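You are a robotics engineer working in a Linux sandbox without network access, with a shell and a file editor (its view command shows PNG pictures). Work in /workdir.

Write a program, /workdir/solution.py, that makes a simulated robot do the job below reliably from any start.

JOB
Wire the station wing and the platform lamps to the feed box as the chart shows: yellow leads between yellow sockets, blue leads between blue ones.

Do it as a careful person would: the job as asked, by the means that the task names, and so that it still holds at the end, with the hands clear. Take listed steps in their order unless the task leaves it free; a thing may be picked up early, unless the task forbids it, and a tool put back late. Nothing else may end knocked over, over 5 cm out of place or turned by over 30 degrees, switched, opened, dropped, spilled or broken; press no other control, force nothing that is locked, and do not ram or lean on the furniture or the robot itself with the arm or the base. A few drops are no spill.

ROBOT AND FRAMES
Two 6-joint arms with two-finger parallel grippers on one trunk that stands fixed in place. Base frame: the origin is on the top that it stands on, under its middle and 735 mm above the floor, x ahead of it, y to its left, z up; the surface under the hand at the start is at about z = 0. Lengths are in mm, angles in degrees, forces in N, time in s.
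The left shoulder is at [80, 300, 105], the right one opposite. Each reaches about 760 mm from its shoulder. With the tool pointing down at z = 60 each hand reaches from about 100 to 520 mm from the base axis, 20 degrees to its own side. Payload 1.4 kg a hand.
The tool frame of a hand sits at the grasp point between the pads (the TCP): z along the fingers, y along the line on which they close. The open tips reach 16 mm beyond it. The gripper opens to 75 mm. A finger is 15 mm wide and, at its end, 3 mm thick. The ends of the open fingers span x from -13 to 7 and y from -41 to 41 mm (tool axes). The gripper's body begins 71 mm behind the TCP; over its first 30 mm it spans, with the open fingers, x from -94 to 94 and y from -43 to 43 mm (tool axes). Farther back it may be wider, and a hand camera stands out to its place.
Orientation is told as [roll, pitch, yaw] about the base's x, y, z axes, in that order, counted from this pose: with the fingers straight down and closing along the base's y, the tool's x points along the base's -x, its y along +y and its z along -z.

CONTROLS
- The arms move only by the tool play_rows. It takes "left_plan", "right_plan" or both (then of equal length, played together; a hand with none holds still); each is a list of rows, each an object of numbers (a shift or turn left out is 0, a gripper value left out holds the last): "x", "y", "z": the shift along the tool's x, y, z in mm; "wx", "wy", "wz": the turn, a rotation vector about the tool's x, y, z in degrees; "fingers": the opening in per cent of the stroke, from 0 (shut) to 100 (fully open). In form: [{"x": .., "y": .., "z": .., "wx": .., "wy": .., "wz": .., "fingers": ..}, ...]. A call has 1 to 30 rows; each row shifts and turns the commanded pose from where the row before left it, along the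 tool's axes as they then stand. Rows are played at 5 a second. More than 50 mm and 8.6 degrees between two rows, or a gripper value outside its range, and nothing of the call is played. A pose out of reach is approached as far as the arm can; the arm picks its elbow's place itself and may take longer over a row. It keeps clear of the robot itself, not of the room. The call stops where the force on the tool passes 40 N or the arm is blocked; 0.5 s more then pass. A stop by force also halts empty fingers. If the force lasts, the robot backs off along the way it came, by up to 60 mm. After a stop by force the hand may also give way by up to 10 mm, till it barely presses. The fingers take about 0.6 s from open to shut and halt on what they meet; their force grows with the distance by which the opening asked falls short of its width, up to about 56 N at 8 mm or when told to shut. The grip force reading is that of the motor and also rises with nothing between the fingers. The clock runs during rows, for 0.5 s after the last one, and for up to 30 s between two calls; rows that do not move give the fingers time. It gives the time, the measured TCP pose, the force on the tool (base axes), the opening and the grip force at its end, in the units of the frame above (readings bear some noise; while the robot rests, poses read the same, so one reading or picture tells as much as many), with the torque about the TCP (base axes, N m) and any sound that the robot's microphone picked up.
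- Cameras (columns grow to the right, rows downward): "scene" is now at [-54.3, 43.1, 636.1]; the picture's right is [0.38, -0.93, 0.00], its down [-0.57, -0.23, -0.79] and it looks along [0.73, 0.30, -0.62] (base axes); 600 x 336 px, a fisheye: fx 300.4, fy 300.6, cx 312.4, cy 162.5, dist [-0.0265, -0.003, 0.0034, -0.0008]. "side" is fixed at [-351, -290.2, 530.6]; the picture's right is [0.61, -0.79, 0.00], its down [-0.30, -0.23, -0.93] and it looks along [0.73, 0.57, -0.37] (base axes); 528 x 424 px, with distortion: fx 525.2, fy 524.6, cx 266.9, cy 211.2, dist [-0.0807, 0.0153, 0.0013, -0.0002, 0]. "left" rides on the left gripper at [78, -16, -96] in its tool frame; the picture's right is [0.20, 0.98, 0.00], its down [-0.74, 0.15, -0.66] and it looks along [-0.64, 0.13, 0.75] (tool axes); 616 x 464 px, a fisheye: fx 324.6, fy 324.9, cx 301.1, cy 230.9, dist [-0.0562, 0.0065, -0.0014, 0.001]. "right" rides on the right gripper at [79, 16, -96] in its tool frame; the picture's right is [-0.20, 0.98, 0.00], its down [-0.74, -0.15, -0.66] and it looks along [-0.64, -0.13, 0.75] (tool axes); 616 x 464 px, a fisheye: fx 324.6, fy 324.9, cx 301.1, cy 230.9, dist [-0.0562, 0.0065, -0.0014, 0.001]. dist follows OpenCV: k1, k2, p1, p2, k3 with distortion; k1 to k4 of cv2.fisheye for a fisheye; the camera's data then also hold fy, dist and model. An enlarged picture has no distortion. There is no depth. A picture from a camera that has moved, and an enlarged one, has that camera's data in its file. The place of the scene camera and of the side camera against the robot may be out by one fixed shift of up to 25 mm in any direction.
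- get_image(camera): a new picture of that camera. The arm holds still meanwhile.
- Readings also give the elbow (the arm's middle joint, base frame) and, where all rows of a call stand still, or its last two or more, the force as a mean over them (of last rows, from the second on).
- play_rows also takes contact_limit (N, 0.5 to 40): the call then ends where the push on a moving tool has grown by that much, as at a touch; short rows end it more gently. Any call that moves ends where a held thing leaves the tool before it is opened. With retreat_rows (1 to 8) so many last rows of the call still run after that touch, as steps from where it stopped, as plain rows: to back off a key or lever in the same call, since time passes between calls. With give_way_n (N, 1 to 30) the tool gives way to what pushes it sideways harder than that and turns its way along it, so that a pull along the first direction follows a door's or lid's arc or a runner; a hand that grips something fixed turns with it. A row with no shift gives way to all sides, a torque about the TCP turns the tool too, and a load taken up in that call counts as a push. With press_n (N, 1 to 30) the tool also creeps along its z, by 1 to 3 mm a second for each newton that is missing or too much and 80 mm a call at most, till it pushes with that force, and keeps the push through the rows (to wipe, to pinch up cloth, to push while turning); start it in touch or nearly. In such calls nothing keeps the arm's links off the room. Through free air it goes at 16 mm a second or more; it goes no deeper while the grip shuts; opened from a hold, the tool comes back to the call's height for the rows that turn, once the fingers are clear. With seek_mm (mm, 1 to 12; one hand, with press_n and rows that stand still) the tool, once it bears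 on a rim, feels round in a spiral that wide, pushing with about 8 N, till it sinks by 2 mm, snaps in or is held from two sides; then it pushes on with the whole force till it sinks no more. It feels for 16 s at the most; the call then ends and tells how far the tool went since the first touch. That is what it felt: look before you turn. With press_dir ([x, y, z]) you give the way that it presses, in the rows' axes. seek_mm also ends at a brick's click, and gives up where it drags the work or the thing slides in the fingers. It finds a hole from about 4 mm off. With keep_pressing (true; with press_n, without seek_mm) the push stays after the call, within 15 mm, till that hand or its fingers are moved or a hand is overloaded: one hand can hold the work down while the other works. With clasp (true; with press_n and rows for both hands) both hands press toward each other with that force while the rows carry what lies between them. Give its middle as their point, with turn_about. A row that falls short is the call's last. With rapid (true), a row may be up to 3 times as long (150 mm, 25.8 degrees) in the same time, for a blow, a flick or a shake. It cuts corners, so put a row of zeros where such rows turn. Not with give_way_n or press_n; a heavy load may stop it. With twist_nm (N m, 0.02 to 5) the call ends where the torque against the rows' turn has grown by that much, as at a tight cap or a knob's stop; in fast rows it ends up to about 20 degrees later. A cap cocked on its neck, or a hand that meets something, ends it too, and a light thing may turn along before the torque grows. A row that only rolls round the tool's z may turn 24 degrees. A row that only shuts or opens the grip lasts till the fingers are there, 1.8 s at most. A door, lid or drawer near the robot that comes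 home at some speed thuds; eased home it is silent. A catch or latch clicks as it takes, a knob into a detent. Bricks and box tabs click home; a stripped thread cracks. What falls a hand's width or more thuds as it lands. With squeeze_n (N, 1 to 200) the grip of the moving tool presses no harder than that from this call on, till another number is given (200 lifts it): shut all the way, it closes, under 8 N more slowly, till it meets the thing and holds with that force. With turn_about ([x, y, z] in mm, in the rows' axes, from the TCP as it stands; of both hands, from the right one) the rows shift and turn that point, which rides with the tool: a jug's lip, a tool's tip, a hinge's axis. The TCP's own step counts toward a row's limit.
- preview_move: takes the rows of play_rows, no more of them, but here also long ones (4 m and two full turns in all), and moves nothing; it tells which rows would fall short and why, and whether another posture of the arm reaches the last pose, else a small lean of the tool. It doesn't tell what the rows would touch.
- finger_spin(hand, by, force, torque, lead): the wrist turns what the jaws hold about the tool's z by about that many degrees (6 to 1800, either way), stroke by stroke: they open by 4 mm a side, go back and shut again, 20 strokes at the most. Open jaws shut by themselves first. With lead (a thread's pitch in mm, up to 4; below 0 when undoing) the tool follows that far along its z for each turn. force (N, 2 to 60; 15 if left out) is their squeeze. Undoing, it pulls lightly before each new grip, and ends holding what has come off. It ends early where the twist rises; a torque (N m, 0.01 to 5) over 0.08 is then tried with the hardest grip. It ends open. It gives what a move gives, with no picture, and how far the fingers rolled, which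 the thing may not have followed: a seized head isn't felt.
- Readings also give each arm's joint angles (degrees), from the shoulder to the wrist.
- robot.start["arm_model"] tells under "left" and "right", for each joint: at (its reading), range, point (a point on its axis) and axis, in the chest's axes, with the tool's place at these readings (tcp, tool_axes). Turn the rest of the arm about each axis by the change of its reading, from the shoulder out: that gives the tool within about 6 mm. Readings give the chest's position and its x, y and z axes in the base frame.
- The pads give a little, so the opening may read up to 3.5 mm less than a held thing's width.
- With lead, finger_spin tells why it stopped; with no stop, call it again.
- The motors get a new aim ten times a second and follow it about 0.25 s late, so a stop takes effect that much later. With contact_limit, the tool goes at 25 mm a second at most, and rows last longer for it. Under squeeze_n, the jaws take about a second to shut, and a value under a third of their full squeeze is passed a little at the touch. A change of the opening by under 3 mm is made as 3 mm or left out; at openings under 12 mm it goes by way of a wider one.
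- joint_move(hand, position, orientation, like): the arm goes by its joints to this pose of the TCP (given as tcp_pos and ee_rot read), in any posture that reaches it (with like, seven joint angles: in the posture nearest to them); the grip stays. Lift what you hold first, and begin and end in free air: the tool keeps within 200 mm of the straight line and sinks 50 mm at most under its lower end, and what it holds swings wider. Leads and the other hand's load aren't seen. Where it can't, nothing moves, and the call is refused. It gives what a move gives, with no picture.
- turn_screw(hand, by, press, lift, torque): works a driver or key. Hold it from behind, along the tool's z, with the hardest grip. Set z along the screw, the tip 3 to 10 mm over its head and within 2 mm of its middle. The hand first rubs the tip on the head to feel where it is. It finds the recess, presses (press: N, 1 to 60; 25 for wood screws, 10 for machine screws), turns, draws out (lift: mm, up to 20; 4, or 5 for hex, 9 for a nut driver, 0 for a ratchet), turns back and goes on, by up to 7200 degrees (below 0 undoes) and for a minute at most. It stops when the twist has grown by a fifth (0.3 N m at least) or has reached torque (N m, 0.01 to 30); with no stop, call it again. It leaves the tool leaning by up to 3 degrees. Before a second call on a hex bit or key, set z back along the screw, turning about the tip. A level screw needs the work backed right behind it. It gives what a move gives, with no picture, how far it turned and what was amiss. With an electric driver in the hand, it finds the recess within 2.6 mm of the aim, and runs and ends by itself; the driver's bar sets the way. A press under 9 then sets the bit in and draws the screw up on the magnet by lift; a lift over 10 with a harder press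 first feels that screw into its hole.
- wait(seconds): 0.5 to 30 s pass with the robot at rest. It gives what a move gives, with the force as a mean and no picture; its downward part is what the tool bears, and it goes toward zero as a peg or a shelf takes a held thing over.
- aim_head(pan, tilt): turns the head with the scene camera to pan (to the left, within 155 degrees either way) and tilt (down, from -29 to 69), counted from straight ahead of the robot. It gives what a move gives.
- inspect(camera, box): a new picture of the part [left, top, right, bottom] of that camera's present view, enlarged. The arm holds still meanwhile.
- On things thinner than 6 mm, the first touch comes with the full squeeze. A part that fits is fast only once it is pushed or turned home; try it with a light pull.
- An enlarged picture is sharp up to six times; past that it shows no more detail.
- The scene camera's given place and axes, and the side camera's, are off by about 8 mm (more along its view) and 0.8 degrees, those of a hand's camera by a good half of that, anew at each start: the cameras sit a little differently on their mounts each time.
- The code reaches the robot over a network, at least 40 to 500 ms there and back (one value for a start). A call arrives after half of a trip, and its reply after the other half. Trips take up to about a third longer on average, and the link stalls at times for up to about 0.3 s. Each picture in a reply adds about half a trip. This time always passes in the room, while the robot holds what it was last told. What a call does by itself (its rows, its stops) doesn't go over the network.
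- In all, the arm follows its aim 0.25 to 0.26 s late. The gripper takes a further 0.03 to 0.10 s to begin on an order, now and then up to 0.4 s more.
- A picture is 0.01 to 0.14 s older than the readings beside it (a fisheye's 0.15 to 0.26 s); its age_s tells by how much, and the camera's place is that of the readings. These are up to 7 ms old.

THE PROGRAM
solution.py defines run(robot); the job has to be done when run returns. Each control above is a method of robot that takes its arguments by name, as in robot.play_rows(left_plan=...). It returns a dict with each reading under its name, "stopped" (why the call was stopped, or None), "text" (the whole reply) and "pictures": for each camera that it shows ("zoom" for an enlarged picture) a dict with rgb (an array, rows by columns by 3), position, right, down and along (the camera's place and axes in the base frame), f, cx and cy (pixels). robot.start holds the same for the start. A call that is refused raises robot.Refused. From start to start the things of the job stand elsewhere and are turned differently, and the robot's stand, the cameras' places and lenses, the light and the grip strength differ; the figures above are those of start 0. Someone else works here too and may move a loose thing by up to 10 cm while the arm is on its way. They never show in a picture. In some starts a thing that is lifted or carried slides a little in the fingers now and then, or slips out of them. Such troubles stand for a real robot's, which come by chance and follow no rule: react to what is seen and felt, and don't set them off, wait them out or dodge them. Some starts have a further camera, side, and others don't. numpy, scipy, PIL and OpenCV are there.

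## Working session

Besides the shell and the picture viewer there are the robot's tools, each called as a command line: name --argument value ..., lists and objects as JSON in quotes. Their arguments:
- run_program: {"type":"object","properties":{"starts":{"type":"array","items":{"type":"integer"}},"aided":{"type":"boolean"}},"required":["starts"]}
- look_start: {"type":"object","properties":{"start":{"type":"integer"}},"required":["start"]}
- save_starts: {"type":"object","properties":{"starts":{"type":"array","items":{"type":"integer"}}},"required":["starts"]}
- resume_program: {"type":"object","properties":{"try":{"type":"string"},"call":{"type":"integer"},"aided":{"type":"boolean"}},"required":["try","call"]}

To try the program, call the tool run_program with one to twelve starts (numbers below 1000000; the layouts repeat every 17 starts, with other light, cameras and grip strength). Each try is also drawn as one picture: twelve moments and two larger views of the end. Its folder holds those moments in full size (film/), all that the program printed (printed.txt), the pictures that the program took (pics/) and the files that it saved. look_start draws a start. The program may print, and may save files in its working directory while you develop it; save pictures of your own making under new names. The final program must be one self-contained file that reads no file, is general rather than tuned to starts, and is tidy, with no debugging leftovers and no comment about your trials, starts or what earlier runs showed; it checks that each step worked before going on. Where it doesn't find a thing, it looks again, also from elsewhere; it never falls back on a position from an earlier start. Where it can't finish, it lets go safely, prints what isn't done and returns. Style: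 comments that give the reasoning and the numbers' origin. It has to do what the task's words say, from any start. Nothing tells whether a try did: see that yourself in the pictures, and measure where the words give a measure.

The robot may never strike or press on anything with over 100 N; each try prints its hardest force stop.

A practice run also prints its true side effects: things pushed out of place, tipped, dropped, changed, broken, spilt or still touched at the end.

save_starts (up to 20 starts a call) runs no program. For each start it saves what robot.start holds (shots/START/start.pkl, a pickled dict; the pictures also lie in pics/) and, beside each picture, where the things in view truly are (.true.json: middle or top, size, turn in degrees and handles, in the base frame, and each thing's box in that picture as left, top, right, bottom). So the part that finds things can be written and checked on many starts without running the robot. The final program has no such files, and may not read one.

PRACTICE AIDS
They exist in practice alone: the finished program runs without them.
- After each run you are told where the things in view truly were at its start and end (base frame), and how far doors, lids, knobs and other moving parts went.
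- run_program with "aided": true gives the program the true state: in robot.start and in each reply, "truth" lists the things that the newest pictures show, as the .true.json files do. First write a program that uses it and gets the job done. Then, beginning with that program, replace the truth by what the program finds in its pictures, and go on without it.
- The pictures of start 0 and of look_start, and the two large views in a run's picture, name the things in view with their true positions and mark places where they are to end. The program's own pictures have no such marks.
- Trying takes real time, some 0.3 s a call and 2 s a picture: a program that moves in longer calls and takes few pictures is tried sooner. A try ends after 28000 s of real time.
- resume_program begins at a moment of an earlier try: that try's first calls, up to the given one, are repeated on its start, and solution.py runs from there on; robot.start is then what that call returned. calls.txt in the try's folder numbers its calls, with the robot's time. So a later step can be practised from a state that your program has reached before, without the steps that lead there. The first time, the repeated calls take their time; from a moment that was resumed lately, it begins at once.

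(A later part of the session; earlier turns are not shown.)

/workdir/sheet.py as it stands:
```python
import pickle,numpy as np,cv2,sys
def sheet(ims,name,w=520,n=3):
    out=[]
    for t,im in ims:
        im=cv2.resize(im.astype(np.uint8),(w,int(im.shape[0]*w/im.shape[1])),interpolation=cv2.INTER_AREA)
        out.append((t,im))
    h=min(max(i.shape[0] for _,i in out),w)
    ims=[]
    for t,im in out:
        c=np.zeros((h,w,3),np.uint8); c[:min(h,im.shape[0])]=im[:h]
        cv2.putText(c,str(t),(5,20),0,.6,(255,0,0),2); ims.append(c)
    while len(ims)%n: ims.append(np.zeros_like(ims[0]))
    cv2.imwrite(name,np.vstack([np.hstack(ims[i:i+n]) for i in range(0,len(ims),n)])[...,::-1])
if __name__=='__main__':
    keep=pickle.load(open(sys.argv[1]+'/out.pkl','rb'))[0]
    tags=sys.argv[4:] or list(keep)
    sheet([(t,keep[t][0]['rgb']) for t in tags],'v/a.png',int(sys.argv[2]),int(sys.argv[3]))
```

```bash
cd /workdir && cat src/p6_survey.py src/p8_job.py
```

```text
# ---------------------------------------------------------------- the view from the head

class Survey:
    """Finds the board and the loose plugs with the head's camera while the arm is parked."""

    def __init__(self, robot):
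        self.robot, self.board, self.camera = robot, None, None

    def picture(self):
        return Picture(self.robot.get_image(camera="scene")["pictures"]["scene"])

    def enlarged(self, wide, points, least=50):
        return Picture(self.robot.inspect(camera="scene", box=wide.box(self.camera, points, least))["pictures"]["zoom"])

    def find_board(self):
        for pan, tilt in ((25, 52), (55, 45), (-5, 45), (25, 35), (85, 45), (-35, 45)):
            self.robot.aim_head(pan=pan, tilt=tilt)
            self.robot.wait(seconds=0.5)
            wide = self.picture()
            for guess in board_guesses(wide):
                self.camera, _, share, count = track_board([wide], inverse(guess) @ wide.read, (6, 4, 3, 3))
                # On the board itself three quarters of the edges fit, elsewhere less than half.
                if share > 0.6 and count > 300:
                    close = [self.enlarged(wide, [(-30, y - 110, 0), (30, y + 110, TOP)]) for y in (-170, 0, 170)]
                    self.camera = track_board(close, self.camera, (8, 5, 3, 3))[0]
                    seen = wide.read @ inverse(self.camera)
                    self.board = pose(turn(heading_of(seen[:3, 0]) * EZ), seen[:3, 3] * (1, 1, 0))
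                    return True
        return False

    def depth(self, socket, colour):
        """How deep a plug stands in this socket, and the share of its edges that bear that out."""
        close = self.enlarged(self.picture(), [socket + 15 * EZ])
        camera = track_board([close], self.camera, (5, 3, 3))[0]
        fits = [fit_plug(close, camera, shifted(standing(socket, heading), (PIN - depth) * EZ), colour, (10, 1, 1, 2, 0.6, 0.6))
                for depth, heading in product((PIN, 9.5, 5), (0, 20, 40))]
        plug, share = max(fits, key=lambda fit: fit[1])
        say('  DEPTH', socket[1], round(TOP + PIN - plug[2, 3], 1), round(share, 2), [(round(TOP + PIN - p[2, 3]), round(s, 2)) for p, s in fits])
        dump('depth', close)
        return TOP + PIN - plug[2, 3], share

    def plugs(self):
        """The poses of the loose plugs of each colour, and a map of the table."""
        low, high = (-450, -520), (60, 520)
        wide = self.picture()
        rough, close = TopView([(wide, self.camera)], low, high), []
        for colour in OUTSIDE:
            for plug, _ in rough.plugs(colour, 0.3)[:12]:
                middle = apply(plug, MIDDLE)
                if middle[0] < EDGE + 5 or abs(middle[1]) > END:
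                    if not any(p.shows(p.pixels(self.camera, middle), 110) for p in close):
                        close.append(self.enlarged(wide, [middle]))
        top = TopView([(p, self.camera) for p in close + [wide]], low, high)
        found = {colour: [] for colour in OUTSIDE}
        for colour in OUTSIDE:
            for plug, score in top.plugs(colour)[:12]:
                middle = apply(plug, MIDDLE)
                showing = [p for p in close if p.shows(p.pixels(self.camera, middle), 50)]
                if showing and (middle[0] < EDGE + 5 or abs(middle[1]) > END):
                    plug, share = fit_plug(showing[0], self.camera, plug, colour, (3, 3, 10, 5, 5, 1))
                    say('  survey', colour, round(score, 2), round(share, 2), apply(plug, MIDDLE).round(0), round(heading_of(plug[:3, 0])))
                    if share > 0.4 or score > 0.85:
                        found[colour].append(plug)
        dump('survey', self.enlarged(wide, [(-250, -330, 0), (-250, 330, 0), (60, -330, 100), (60, 330, 100)]))
        return found, top


# ---------------------------------------------------------------- the job

CHART = (("STATION WING", "WING"), ("PLATFORM", "LAMPS"))


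def gap(a, b):
    """How unlike two poses of a plug are, in mm; a degree counts as half of one."""
    return (np.linalg.norm(apply(a, MIDDLE) - apply(b, MIDDLE))
            + abs(wrapped(heading_of(a[:3, 0]) - heading_of(b[:3, 0]))) / 2)


class End:
    """One end of a lead, and the socket that it is meant for."""

    def __init__(self, plug, pair, colour):
        self.plug, self.seen = plug, True  # where its plug was last seen lying, and whether that was just now
        self.pair, self.socket = pair, socket_place(pair, colour)
        self.depth = None  # how deep the plug stands in the socket; None while it is loose
        self.tries = 0


class Lead:
    def __init__(self, colour, plugs, pairs):
        """Seen along the plugs, the left one goes to the left socket; the other way round,
        the cord would twist into a loop over the sockets."""
        plugs = plugs if apply(inverse(plugs[0]), plugs[1][:3, 3])[1] < 0 else plugs[::-1]
        self.colour, self.handled = colour, False
        self.ends = [End(plug, pair, colour) for plug, pair in zip(plugs, sorted(pairs, key=PAIRS.get, reverse=True))]

    @property
    def loose(self):
        return [end for end in self.ends if end.depth is None]

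    @property
    def anchor(self):
        """Where its cord is fast, if anywhere."""
        return next((end.socket for end in self.ends if end.depth is not None), None)

    def unlikeness(self, plugs):
        """How unlikely it is that its loose plugs now lie there (None: are not seen). A lead that the hand has
        left alone lies as before, or was shifted as a whole; the square root lets one plug go far."""
        before = [end.plug for end in self.loose]
        cost = sum(15 if new is None else np.sqrt(gap(new, old)) * (0.5 if self.handled else 1)
                   for new, old in zip(plugs, before))
        if len(plugs) == 2 and plugs[0] is not None and plugs[1] is not None:
            cost = min(cost, 7 + 2 * np.sqrt(gap(plugs[0] @ inverse(before[0]) @ before[1], plugs[1])))
        return cost


def pair_up(colour, plugs):
    """The two leads of a colour. A lead is laid out doubled, with its plugs side by side.
    The one whose cord lies farther left goes to the station, which is on the left."""
    def apart(a, b):
        return min(gap(a @ pose(place=(0, side, 0)), b) for side in (-40, 40))

    order = min(permutations(plugs, 4), key=lambda p: apart(*p[:2]) + apart(*p[2:]))
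    couples = sorted((order[:2], order[2:]), key=lambda couple: -apply(couple[0], (-150, 0, 0))[1])
    return [Lead(colour, couple, pairs) for couple, pairs in zip(couples, CHART)]


class Job:
    def __init__(self, robot):
        self.robot, self.arm, self.survey = robot, Arm(robot), Survey(robot)
        self.hand = self.picker = self.plugger = self.top = None
        self.leads = []

    def park_right_hand(self):
        """The right hand has no part in the job; it goes up and back, clear of the cords."""
        start = self.robot.start
        roll, pitch, yaw = start["right_ee_rot"]
        tool = pose(turn(yaw * EZ) @ turn(pitch * EY) @ turn(roll * EX) @ DOWN, start["right_tcp_pos"])
        step = inverse(tool) @ pose(turn(-30 * EY) @ DOWN, (310, -300, 300))
        count = int(max(np.linalg.norm(step[:3, 3]) / 30, np.linalg.norm(turn_of(step)) / 6)) + 1
        self.robot.play_rows(right_plan=rows_for(step, count))

    def prepare(self):
        self.park_right_hand()
        q = self.arm.q
        self.arm.sweep([np.r_[q[0], PARKED[1:]], PARKED])
        if not self.survey.find_board():
            raise Trouble("the board was not found")
        say('board', self.survey.board[:3, 3], heading_of(self.survey.board[:3, 0]))
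        self.hand = Hand(self.robot, self.arm, self.survey.board)
        self.picker = Picker(self.hand)
        self.plugger = Plugger(self.picker)
        if not self.hand.calibrate():
            raise Trouble("the hand's camera did not find the board")

    def look(self):
        """Finds the loose plugs anew and tells each to its lead."""
        self.hand.travel(PARKED)
        found, self.top = self.survey.plugs()
        for colour, plugs in found.items():
            leads = [lead for lead in self.leads if lead.colour == colour]
            if not leads:
                self.leads += pair_up(colour, plugs) if len(plugs) >= 4 else []
                continue
            first, count = len(leads[0].loose), sum(len(lead.loose) for lead in leads)
            order = min(permutations(plugs[:6] + [None] * count, count),
                        key=lambda p: leads[0].unlikeness(p[:first]) + leads[1].unlikeness(p[first:]))
            for end, plug in zip(leads[0].loose + leads[1].loose, order):
                end.seen = plug is not None
                end.plug = plug if end.seen else end.plug
            for lead in leads:
                lead.handled &= not all(end.seen for end in lead.loose)

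    def choose(self):
        """The next plug to take. A lead that is begun is finished first; otherwise those near the board
        come first, since the cords that hang from it will cover them."""
        options = []
        lying_ends = [(lead, end) for lead in self.leads for end in lead.loose if end.seen]
        for lead, end in lying_ends:
            obstacles = self.hand.obstacles(other.plug for _, other in lying_ends if other is not end)
            cost, grip = self.picker.best_grip(end.plug, lead.colour, obstacles, self.top)
            say('    option', lead.colour, end.pair, apply(end.plug, MIDDLE).round(0), round(heading_of(end.plug[:3, 0])), round(cost), grip)
            cost += 25 * end.tries - 150 * (lead.anchor is not None) - 0.6 * max(other.plug[0, 3] for other in lead.loose)
            if grip is not None and end.tries < 6:
                options.append((cost, lead, end, grip, obstacles))
        return min(options, key=lambda option: option[0])[1:] if options else None

    def lay_down(self, lead, plug, obstacles):
        """Ends a step that went wrong: whatever is in the fingers goes back onto the table."""
        picker = self.picker
        try:
            if picker.held is not None:
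                picker.put_down(picker.free_place(plug, lead.colour, (TILT, False, 0), obstacles, self.top, lead.anchor), hold())
        except Trouble:
            pass
        picker.let_go()

    def plug_in(self, lead, end, grip, obstacles):
        say('PLUG', lead.colour, end.pair, apply(end.plug, MIDDLE).round(0), round(heading_of(end.plug[:3, 0])), grip, self.arm.reply['t'])
        end.tries += 1
        lead.handled = True
        try:
            if not self.picker.take(end.plug, lead.colour, grip, obstacles, self.top, lead.anchor):
                return
            snapped = self.plugger.insert(end.socket, lead.colour)
        except Trouble as trouble:
            say('TROUBLE', trouble)
            return self.lay_down(lead, end.plug, obstacles)
        self.hand.taken.append(end.socket)
        self.hand.travel(PARKED)
        end.depth = self.survey.depth(end.socket, lead.colour)[0]
        if not snapped:
            try:
                self.plugger.seat(end.socket, lead.colour, end.depth)
            except Trouble as trouble:
                say('TROUBLE', trouble)
            self.hand.travel(PARKED)
            end.depth = self.survey.depth(end.socket, lead.colour)[0]

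    def work(self):
        self.look()
        while (choice := self.choose()) and self.arm.reply['t'] < 1200:
            self.plug_in(*choice)
            self.look()
        say('FINAL')
        print([(end.pair[:1] + lead.colour[0], end.depth and round(float(self.survey.depth(end.socket, lead.colour)[0]), 1)) for lead in self.leads for end in lead.ends])


def run(robot):
    job = Job(robot)
    try:
        job.prepare()
        job.work()
    except Trouble as trouble:
        print("Not done:", trouble)
```

```bash
cd /workdir && cat src/p7_work.py
```

```text
# ---------------------------------------------------------------- picking up and putting down
# A plug lies flat but goes in upright, so the hand must turn by 90 degrees with it. It takes the
# plug leaning back as far as its body allows, and then stands 56 degrees from upright at the socket.

TILT = 34.0
OPEN = 26.0  # 6 mm of play beside a plug, and clear of its neighbour 40 or 34 mm away
CAGE = 16.0  # lets a plug go, but keeps its cord from turning it away


def hold(tilt=TILT, reverse=False, shy=0.0):
    """A lying plug's pose in the tool's frame when the open fingertips touch the table on both sides of it.
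    Its pin points to the camera's side unless `reverse`. At full tilt the fingers end 4 mm short of
    its shoulder: the pads then hold 17 mm of the body, which keeps it from pivoting under the push.
    To get past a neighbour, the hand can shy away from one side by some mm, and lean as many degrees."""
    axes = turn(-tilt * EY) @ turn((180 - shy) * EX)
    lowest = max(-axes[:, 2] @ corner for corner in product((7, -8), (-OPEN / 2, OPEN / 2), [16]))
    middle = axes @ (5 * tilt / TILT, shy, AXIS_HEIGHT - lowest)
    axes = axes @ turn(180 * reverse * EZ)
    return pose(axes, middle - axes @ MIDDLE)


def lying(middle, heading):
    axes = turn(heading * EZ)
    return pose(axes, middle - axes @ MIDDLE)


def flat(plug):
    return lying(apply(plug, MIDDLE), heading_of(plug[:3, 0]))


def around(plug):
    return apply(plug, [(PIN, 0, 0), (-40, 0, 0), (-13, 15, 0), (-13, -15, 0)])


class Picker:
    """Gets a lying plug into the fingers at full tilt."""

    def __init__(self, hand):
        self.hand, self.arm, self.calibration = hand, hand.arm, hand.calibration
        self.held = None  # the pose of the plug in the fingers, in the tool's frame

    def leeway(self, plug, grip, obstacles, room=3.0):
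        """How far the hand keeps off the obstacles with this grip; below 0 also where it cannot reach."""
        tool = flat(plug) @ inverse(grip)
        if self.hand.room(tool) < room or self.hand.room(shifted(tool, 16 * EZ)) < 1.5:
            return -99
        return clearance(tool, OPEN, obstacles)

    def best_grip(self, plug, colour, obstacles, top):
        """The cost and the arguments for `hold` of the easiest grip on this plug."""
        options = []
        for tilt, reverse in product((TILT, 25, 15, 5, -5, -15, -25), (False, True)):
            for shy in (0, 3, -3, 5, -5, 7, -7, 9, -9):
                leeway = self.leeway(plug, hold(tilt, reverse, shy), obstacles)
                if leeway == -99 and not shy:
                    break
                detour = 60 if reverse else 0 if tilt == TILT else 25
                options.append((detour + abs(tilt - 15) / 5 + 3 * abs(shy) + 8 * max(3 - leeway, 0) ** 1.5
                                + top.clutter(flat(plug) @ inverse(hold(tilt, reverse, shy)), plug, colour), (tilt, reverse, shy)))
        return min(options, default=(np.inf, None))

    def free_place(self, plug, colour, grip, obstacles, top, anchor):
        """The nearest pose to which the plug can be carried with this grip, and where it can be taken at
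        full tilt. `anchor` is where its cord is fast, if anywhere."""
        tilt, reverse, _ = grip
        heading, options = heading_of(plug[:3, 0]), []
        for x, y, by in product(range(-290, -60, 20), range(-300, 301, 20), range(-180, 180, 10)):
            place = np.array([x, y, AXIS_HEIGHT])
            if anchor is None or np.linalg.norm(place - anchor) < 350:
                # The cord bends least if the plug swings about a point a finger's length behind it.
                swing = apply(plug, MIDDLE - 60 * EX) + 60 * towards(heading + by)
                options.append((np.linalg.norm(place - swing) + abs(by), place, by))
        best = (np.inf, None)
        for cost, place, by in sorted(options, key=lambda option: option[0]):
            if cost > best[0]:
                break
            target = lying(place, heading + by)
            needs = [(0, hold(tilt, reverse)), (0, hold())]
            # After a reversed grip the hand has to let go, and the cord then turns the plug 30 degrees back.
            needs += [(-35 * np.sign(by), hold(15))] if reverse else [(-10, hold()), (10, hold())]
            if all(self.leeway(lying(place, heading + by + more), need, obstacles, 5) > 5 for more, need in needs):
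                best = min(best, (cost + top.clutter(target @ inverse(hold()), plug, colour, 10), target), key=lambda b: b[0])
        if best[1] is None:
            raise Trouble("there is no free place to turn the plug at")
        return best[1]

    def over(self, tool, height):
        """Joint angles that hold the hand that high over this pose."""
        q = self.calibration.joints(tool)
        if q is None:
            raise Trouble("the place is out of reach")
        return raised(q, height)

    def see_lying(self, guesses, colour):
        """The pose of the plug that lies near one of these poses, as the hand's camera sees it."""
        camera = self.hand.camera()
        close = self.hand.enlarged(camera, np.concatenate([around(guess) for guess in guesses]))
        plug, merit = None, 0
        starts = [(0, 0, 0), *((*by, 0) for by in ((6, 0), (-6, 0), (0, 4), (0, -4))),
                  (0, 0, 14), (0, 0, -14), (12, 0, 0), (-12, 0, 0)]
        for roll, (along, aside, by), guess in product((0, 30), starts, guesses):
            start = lying(apply(guess, MIDDLE + (along, aside, 0)), heading_of(guess[:3, 0]) + by) @ pose(turn(roll * EX))
            fit, share = fit_plug(close, camera, start, colour, (8, 5, 10, 5, 5, 4), self.hand.past_fingers)
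            # A fit that floats over the table or sinks into it has most likely caught the wrong edges.
            share -= 0.02 * max(abs(apply(fit, MIDDLE)[2] - AXIS_HEIGHT) - 3, 0)
            if share > merit:
                plug, merit = fit, share
            if merit > 0.72:
                break
        say('  lying', merit and apply(plug, MIDDLE).round(1), merit and round(heading_of(plug[:3, 0])), merit and np.degrees(plug[2, :2]).round(0), round(merit, 2), (roll, along, aside, by))
        dump('lying', close)
        if merit < 0.35:
            raise Trouble("the plug is not clearly seen")
        return plug

    def find(self, plug, colour):
        """Looks for the plug from above; the head's camera may have had it some mm wrong, or it was moved."""
        wide, camera, _ = self.hand.look()
        middle, heading = apply(plug, MIDDLE), heading_of(plug[:3, 0])
        found = [apply(p, MIDDLE) for p, _ in TopView([(wide, self.hand.camera())], middle - 70, middle + 70).plugs(colour, 0.5)]
        found = [place for place in found if np.linalg.norm(place - middle) < 18]
        dump('find', wide)
        return self.see_lying([lying(place, heading) for place in [middle] + found[:1]], colour)

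    def settle(self, plug, colour, grip, height, within, goal):
        """Brings the open fingers to that height over their place, looking and correcting.
        `goal` holds the joint angles that were last aimed at; the new ones are given back with the plug's pose."""
        hand = self.hand
        for attempt in range(5):
            goal = goal + (1 if attempt < 2 else 0.7) * hand.change(hand.tool(), shifted(flat(plug) @ inverse(grip), height * EZ))
            if not hand.arrive(goal):
                raise Trouble("the hand met something over the plug")
            plug = self.see_lying([plug], colour)
            miss = apply(inverse(flat(plug)) @ hand.tool() @ grip, MIDDLE) - MIDDLE - height * EZ
            say('  settle', height, miss.round(1))
            if (np.abs(miss) < np.array(within) + 0.3 * attempt).all():
                return plug, goal
        raise Trouble("the fingers do not come to rest beside the plug")

    def shut(self, grip, colour):
        self.arm.grip(0)
        self.held = grip
        say('  grip', self.arm.width, self.arm.reply['t'])
        self.arm.sweep([self.arm.q - (0, 3, 3, 3, 0, 0)], 1.5, 10)
        self.see_held(colour)

    def pick(self, plug, colour, grip):
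        arm, hand, shy = self.arm, self.hand, grip[2]
        arm.grip(60)
        if not hand.travel(self.over(flat(plug) @ inverse(hold(*grip)), 50)):
            raise Trouble("the way to the plug is blocked")
        plug = self.find(plug, colour)
        arm.grip(OPEN)
        # The fingertips stop just over the plug, then beside it, and only then on the table.
        plug, goal = self.settle(plug, colour, hold(*grip), 15, (4, 2.5 - abs(shy) / 5, 4), arm.q)
        plug, goal = self.settle(plug, colour, hold(*grip), 4, (2, 3 - abs(shy) / 5, 3), goal)
        hand.arrive(goal + hand.change(hand.tool(), shifted(flat(plug) @ inverse(hold(*grip)), -2 * EZ)))
        self.shut(hold(*grip[:2]), colour)

    def see_held(self, colour, close=None):
        """Measures how the plug sits in the fingers; it may have slid or turned since the last look."""
        # The pads give, so the body's 11 to 13 mm read as 9.5 to 12.
        if self.arm.width < 7.5:
            self.held = None
            raise Trouble("the plug is not in the fingers")
        mount = self.calibration.mount()
        close = close or self.hand.enlarged(mount, around(self.held))

        def clear(points):
            return (np.abs(points[:, 1]) < 4) | (points @ (0.83, 0, 0.56) > 16)

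        best = (None, 0)
        for shift, pivot, roll in product((0, -6, 6), (0, -15, 15), (0, 30)):
            start = self.held @ pose(turn(pivot * EY) @ turn(roll * EX), (shift, 0, 0))
            best = max(best, fit_plug(close, mount, start, colour, (10, 8, 2, 4, 2, 3), clear), key=lambda fit: fit[1])
            if best[1] > 0.62:
                break
        say('  held', best[1] and turn_of(inverse(hold()) @ best[0]).round(0), best[1] and (apply(inverse(hold()) @ best[0], MIDDLE) - MIDDLE).round(1), round(best[1], 2), self.arm.width)
        dump('held', close)
        if best[1] < 0.4:
            raise Trouble("the plug in the fingers is not clearly seen")
        self.held = best[0]

    def sits_well(self):
        """Whether the held plug's shoulder stands clear of the fingertips, with enough of its body between them."""
        off = inverse(hold()) @ self.held
        along, _, up = apply(off, MIDDLE) - MIDDLE
        return -3 < along < 6 and -4.5 < up < 4 and abs(off[2, 0]) < 0.2 and self.arm.width < 13.2

    def put_down(self, target, grip):
        """Brings the held plug down onto the table at this pose."""
        tool = target @ inverse(grip)
        if not (self.hand.travel(self.over(tool, 30), 20) and self.hand.arrive(self.calibration.joints(shifted(tool, 1.5 * EZ)))):
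            raise Trouble("the plug could not be put down")

    def let_go(self):
        self.arm.grip(OPEN)
        self.held = None
        self.arm.sweep([self.arm.q - (0, 4, 3, 2, 0, 0)], 1.5, 10)

    def regrip(self, target, colour, tilt):
        """Lays the plug down and leans the hand back round it, with the fingers just loose."""
        arm, hand, ahead = self.arm, self.hand, target[:3, 0]
        self.put_down(target, hold(tilt))
        plug = shifted(target, ahead * (apply(inverse(hold(tilt)) @ self.held, MIDDLE) - MIDDLE)[0])
        arm.grip(CAGE)
        self.held = None
        # The fingers aim 1 mm back from their place, into the middle of what will do.
        arm.follow([self.calibration.joints(shifted(plug @ inverse(hold(t)), 3 * EZ - ahead))
                    for t in np.linspace(tilt, TILT, int(abs(TILT - tilt) / 3) + 2)[1:]])
        goal = arm.q
        for attempt in range(4):
            plug = self.see_lying([plug], colour)
            miss = apply(plug, MIDDLE) - ahead - apply(hand.tool() @ hold(), MIDDLE)
            say('  cage', round(miss @ ahead, 1), miss.round(1))
            if abs(miss @ ahead) < 2 + 0.5 * attempt:
                break
            # The cord turns the plug as far as the fingers let it, so they must not follow it sideways.
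            # Nor is there a run-up: it would lift them off the plug.
            goal = goal + hand.change(hand.tool(), shifted(hand.tool(), (miss @ ahead) * ahead + (miss[2] + 3) * EZ))
            arm.follow([goal] * 2)
        arm.follow([raised(arm.q, miss[2] - 1.5)] * 2)
        self.shut(hold(), colour)

    def take(self, plug, colour, grip, obstacles, top, anchor):
        """Tells whether the plug is now held as it must be; if not, it has been turned for the next try."""
        tilt, reverse, _ = grip
        self.pick(plug, colour, grip)
        if reverse:
            target = self.free_place(plug, colour, grip, obstacles, top, anchor)
            say('  TURN to', apply(target, MIDDLE).round(0), round(heading_of(target[:3, 0])))
            self.put_down(target, hold(tilt, True))
            self.let_go()
            return False
        for _ in range(3):
            if tilt == TILT and self.sits_well():
                return True
            target = self.free_place(plug, colour, (tilt, False, 0), obstacles, top, anchor)
            say('  REGRIP at', apply(target, MIDDLE).round(0), round(heading_of(target[:3, 0])))
            self.regrip(target, colour, tilt)
            tilt = TILT
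        raise Trouble("the plug does not sit well in the fingers")


# ---------------------------------------------------------------- plugging in

class Plugger:
    """Puts the held plug into a socket."""

    def __init__(self, picker):
        self.picker, self.hand, self.arm, self.calibration = picker, picker.hand, picker.arm, picker.calibration

    def upright(self, socket, grip):
        """The pose of a plug that is home in the socket, turned so that a hand with this grip has most room."""
        foot = apply(inverse(self.calibration.board()), ARM_FOOT)
        neighbours = skin_of(standing(other) for other in self.hand.taken if (other != socket).any())

        def merit(heading):
            tool = standing(socket, heading) @ inverse(grip)
            return (min(self.hand.room(tool), 12) * 10 + min(clearance(tool, OPEN, neighbours), 8) * 10
                    - abs(heading) * 0.6 - abs(heading - heading_of(socket - foot)) * 0.5)

        return standing(socket, max(range(-45, 46, 5), key=merit))

    def see_at_socket(self, socket, colour, camera):
        """The poses of the camera, which is near `camera`, and of the held plug."""
        mount = self.calibration.mount()
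        points = np.r_[around(camera @ inverse(mount) @ self.picker.held), [socket + (0, 12, -4), socket - (0, 12, 4)]]
        close, wide = self.hand.enlarged(camera, points), self.hand.picture()
        self.picker.see_held(colour, close)
        best = (None, None, 0, 0)
        for drop in (0, 4, -4, 8):
            best = max(best, track_board([wide], shifted(camera, -drop * EZ)), key=lambda fit: fit[3])
            if best[2] > 0.7:
                break
        camera, _, share, count = track_board([close, wide], best[0], (5, 3, 3))
        plug = camera @ inverse(mount) @ self.picker.held
        say('  socket tip', (apply(plug, PIN * EX) - socket).round(1), 'lean', -np.degrees(plug[:2, 0]).round(1), round(share, 2), count, self.arm.reply['left_contact_force'])
        if share < 0.4:
            dump('nosocket', wide)
            raise Trouble("the socket is not clearly seen")
        return camera, plug

    def aim(self, socket, colour, home):
        """Brings the pin's tip to 3 mm over the hole. The hole's funnel takes it from 2 mm off."""
        hand, goal = self.hand, None
        # On the way down the shoulder will lean the plug 2 degrees forward, so it starts leaning back.
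        home = home @ pose(place=PIN * EX) @ pose(turn(VARIANT['lean'] * EY)) @ pose(place=-PIN * EX)
        wide, camera, _ = hand.look()
        dump('aim', wide)
        self.picker.see_held(colour)
        for attempt in range(8):
            if not self.picker.sits_well():
                raise Trouble("the plug has slid in the fingers")
            tool = camera @ inverse(self.calibration.mount())
            # The plug's roll about its own axis is of no account.
            axis = self.picker.held[:3, 0]
            up = unit(np.cross(axis, -EY))
            held = pose(np.c_[axis, np.cross(up, axis), up], self.picker.held[:3, 3])
            step = hand.change(tool, shifted(home, (PIN + (9 if attempt == 0 else 3.5)) * EZ) @ inverse(held))
            goal = self.arm.q + step if goal is None else goal + (1 if attempt < 2 else 0.6) * step
            before = hand.camera()
            if not hand.arrive(goal):
                raise Trouble("the hand met something over the socket")
            camera, plug = self.see_at_socket(socket, colour, hand.camera() @ inverse(before) @ camera)
            miss = apply(plug, PIN * EX) - socket
            if attempt and np.linalg.norm(miss[:2]) < 0.9 + 0.1 * attempt and miss[2] < 6:
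                return camera
        raise Trouble("the pin does not come to rest over the socket")

    def press(self, socket, forces):
        """Presses down on the plug with these forces in turn, till it is heard to snap home.
        25 N would bend the soft wrist by 25 degrees, so each joint is commanded ahead of where it is by just
        its share of a straight downward force, and by its friction. Pushing on after the snap would only
        turn the plug in the fingers."""
        arm, board = self.arm, self.calibration.board()
        first, up, side = arm.q, board[:3, 2], np.zeros(3)
        for force in forces:
            side += VARIANT['gain'] * np.cross(up, np.cross(np.array(arm.reply['left_contact_force']) - VARIANT['f0'], up))
            goal = arm.q + VARIANT['ff'] * np.array((0, LAG_UP[1], LAG_UP[2], -LAG_DOWN[3], 0, 0)) + lead_for(arm.q, apply(board, socket), side - force * up)
            commands = np.linspace(arm.command, goal, 4)[1:]
            if arm.snapped or not (arm.reaches(commands) and arm.play(commands, 2)):
                break
            say('  press', force, (arm.command - arm.q).round(1), (np.array(arm.reply['left_contact_force']) @ board[:3, :3]).round(1), arm.reply['left_ft_torque'], difference(tool_at(arm.q), tool_at(first)).round(1))
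            VARIANT['last'] = force
            if np.linalg.norm(turn_of(inverse(tool_at(first)) @ tool_at(arm.q))) > 7:
                break  # the plug is turning in the fingers

    def ease(self):
        """Under a push the joints are wound up like springs; they must be eased before the fingers open."""
        arm = self.arm
        arm.play(np.linspace(arm.command, arm.q, int(np.abs(arm.command - arm.q).max() / 3) + 2)[1:])

    def leave(self):
        """Lets go of the standing plug and draws the fingers straight back."""
        self.ease()
        self.arm.grip(OPEN - 3)
        self.picker.held = None
        tool = self.hand.tool()
        self.arm.sweep([self.arm.q + self.hand.change(tool, shifted(tool, -k * tool[:3, 2])) for k in (15, 30, 45)], 2, 8)

    def enter(self, socket, colour, home):
        """Lets the pin down into the hole; tells whether it is in. If not, the hand is up again."""
        arm, depth = self.arm, 0
        camera = self.aim(socket, colour, home)
        VARIANT['f0'] = np.array(arm.reply['left_contact_force'])
        arm.snapped = False
        # The shoulder makes the way down; the other joints stay where their friction holds them.
        board = self.calibration.board()
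        arm.play([arm.q + (0, LAG_UP[1] + 1.2, 0.3, 0.5, 0, 0) + lead_for(arm.q, apply(board, socket), -3 * board[:3, 2])] * 2)
        try:
            self.press(socket, [8])
            depth = TOP - apply(self.see_at_socket(socket, colour, camera)[1], PIN * EX)[2]
        finally:
            # The pin slides in freely for 4 mm; if it has not, it stands on the rim.
            inside = depth > 2 or arm.snapped
            if not inside:
                self.ease()
                arm.sweep([arm.q + self.hand.change(self.hand.tool(), shifted(self.hand.tool(), 20 * EZ))], 1, 5)
        return inside

    def insert(self, socket, colour):
        """Puts the held plug into the socket and lets go of it. Tells whether it snapped home."""
        home = self.upright(socket, hold())
        say('  SOCKET', socket[1], round(heading_of(-home[:3, 2])), next_variant())
        if not self.hand.travel(self.calibration.joints(shifted(home @ inverse(hold()), home[:3, 2] * 25 + 50 * EZ))):
            raise Trouble("the way to the socket is blocked")
        if not any(self.enter(socket, colour, home) for _ in range(3)):
            raise Trouble("the pin does not find the hole")
        # Beyond 26 N the wrist trails so far that the robot takes the arm to be blocked.
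        self.press(socket, range(10, VARIANT['cap'] + 1, 2))
        probe(self, socket, colour)
        self.leave()
        say('  INSERTED', self.arm.snapped, VARIANT['last'], self.arm.reply['t'])
        return self.arm.snapped

    def seat(self, socket, colour, depth):
        """Pushes home a plug that stands only so deep in its socket. A steeper grip halves the lever
        on the wrist, so that it can push harder. Tells whether the plug snapped home."""
        arm, hand = self.arm, self.hand
        for steeper in (26, 21, 16, 10, 0):
            grip = hold() @ pose(place=MIDDLE + 2 * EX) @ pose(turn(steeper * EY)) @ pose(place=-MIDDLE - 2 * EX)
            tool = shifted(self.upright(socket, grip), (PIN - depth) * EZ) @ inverse(grip)
            if hand.room(tool) > 6:
                break
        say('  SEAT', socket[1], depth, steeper, round(heading_of(tool[:3, 2])), round(np.degrees(np.arccos(-tool[2, 2]))))
        arm.grip(OPEN - 3)
        if not hand.travel(self.calibration.joints(shifted(tool, -60 * tool[:3, 2]))):
            raise Trouble("the way to the socket is blocked")
        goal, camera = arm.q, hand.look()[1]
        try:
            for back in (25, 0, 0, 0, 0):
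                goal = goal + hand.change(camera @ inverse(self.calibration.mount()), shifted(tool, -back * tool[:3, 2]))
                if not hand.arrive(goal):
                    raise Trouble("the hand met something at the socket")
                wide, camera, _ = hand.look()
                dump('seat', wide)
                say('  seat', back, difference(camera @ inverse(self.calibration.mount()), tool).round(1))
                if np.linalg.norm((camera @ inverse(self.calibration.mount()) - tool)[:3, 3]) < 2:
                    break
            if arm.grip(0) < 7.5:
                raise Trouble("the plug is not in the fingers")
            say('  grip', arm.width)
            VARIANT['f0'] = np.array(arm.reply['left_contact_force'])
            arm.snapped = False
            self.press(socket, (6, 10, 14, 17, 20, 23, 26, 29, 32, 35))
        finally:
            self.leave()
        say('  SEATED', arm.snapped, VARIANT['last'], arm.reply['t'])
        return arm.snapped
```

```bash
cd /workdir && cat brief.py ds.py dsheet.py; ls runs | tail -30; ls shots | head -40
```

```text
import sys,re
for d in sys.argv[1:]:
    print('==',d); out=[]
    for l in open(d+'/log.txt'):
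        s=re.sub(r'\s+',' ',l.strip()).replace('. ',' ').replace('.]',']').replace('[ ','[')
        if s.startswith('PLUG'):
            w=s.split(' ',2); out.append(w[1][0]+' '+re.sub(r'STATION WING','STAT',w[2]).replace('PLATFORM','PLAT').replace('False','F').replace('True','REV').replace('34.0','34'))
        elif not out: continue
        elif s.startswith('DEPTH'): out[-1]+=' |D '+' '.join(s.split(' ')[2:4])
        elif s.startswith('FINAL'): out.append('final')
        elif s.startswith('HEARD') and 'snap' not in s: out[-1]+=' |'+s[:50]
        elif s.startswith(('TURN','REGRIP','TROUBLE','STOPPED','SOCKET','INSERTED','SEAT','NOTE')):
            out[-1]+=' |'+s.replace('TROUBLE the','!').replace('SOCKET','S').replace('INSERTED','IN').replace('REGRIP at','RG')[:62]
    print('\n'.join(out))
import sys,glob,cv2
from sheet import sheet
# ds.py RUNNO W N start:id ...
run,w,n=sys.argv[1],int(sys.argv[2]),int(sys.argv[3]); ims=[]
for a in sys.argv[4:]:
    s,ids=a.split(':')
    for i in ids.split(','):
        for f in sorted(glob.glob(f'runs/{run}_start{s}/d{int(i):03d}_*.jpg')): ims.append((s+' '+f.split('/')[-1][1:-4],cv2.imread(f)[...,::-1]))
sheet(ims,'v/a.png',w,n)
import sys,glob,cv2,numpy as np
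from sheet import sheet
run,w,n=sys.argv[1],int(sys.argv[2]),int(sys.argv[3])
ims=[]
for a in sys.argv[4:]:
    fs=sorted(glob.glob(f'{run}/d{int(a):03d}_*.jpg')) if a.isdigit() else sorted(glob.glob(f'{run}/d*_{a}.jpg'))
    for f in fs: ims.append((f.split('/')[-1][1:-4],cv2.imread(f)[...,::-1]))
sheet(ims,'v/a.png',w,n)
005_start7
006_start0
006_start7
007_start7
008_start7
009_start7
010_start7
011_start7
012_start7
013_start7
014_start1
014_start13
014_start15
014_start4
014_start5
014_start9
015_start19
015_start21
015_start24
015_start25
016_start24
016_start25
017_start17
017_start18
017_start26
017_start28
017_start30
017_start32
017_start38
017_start41
0
1
10
11
12
13
14
15
16
2
3
4
5
6
7
8
9
```

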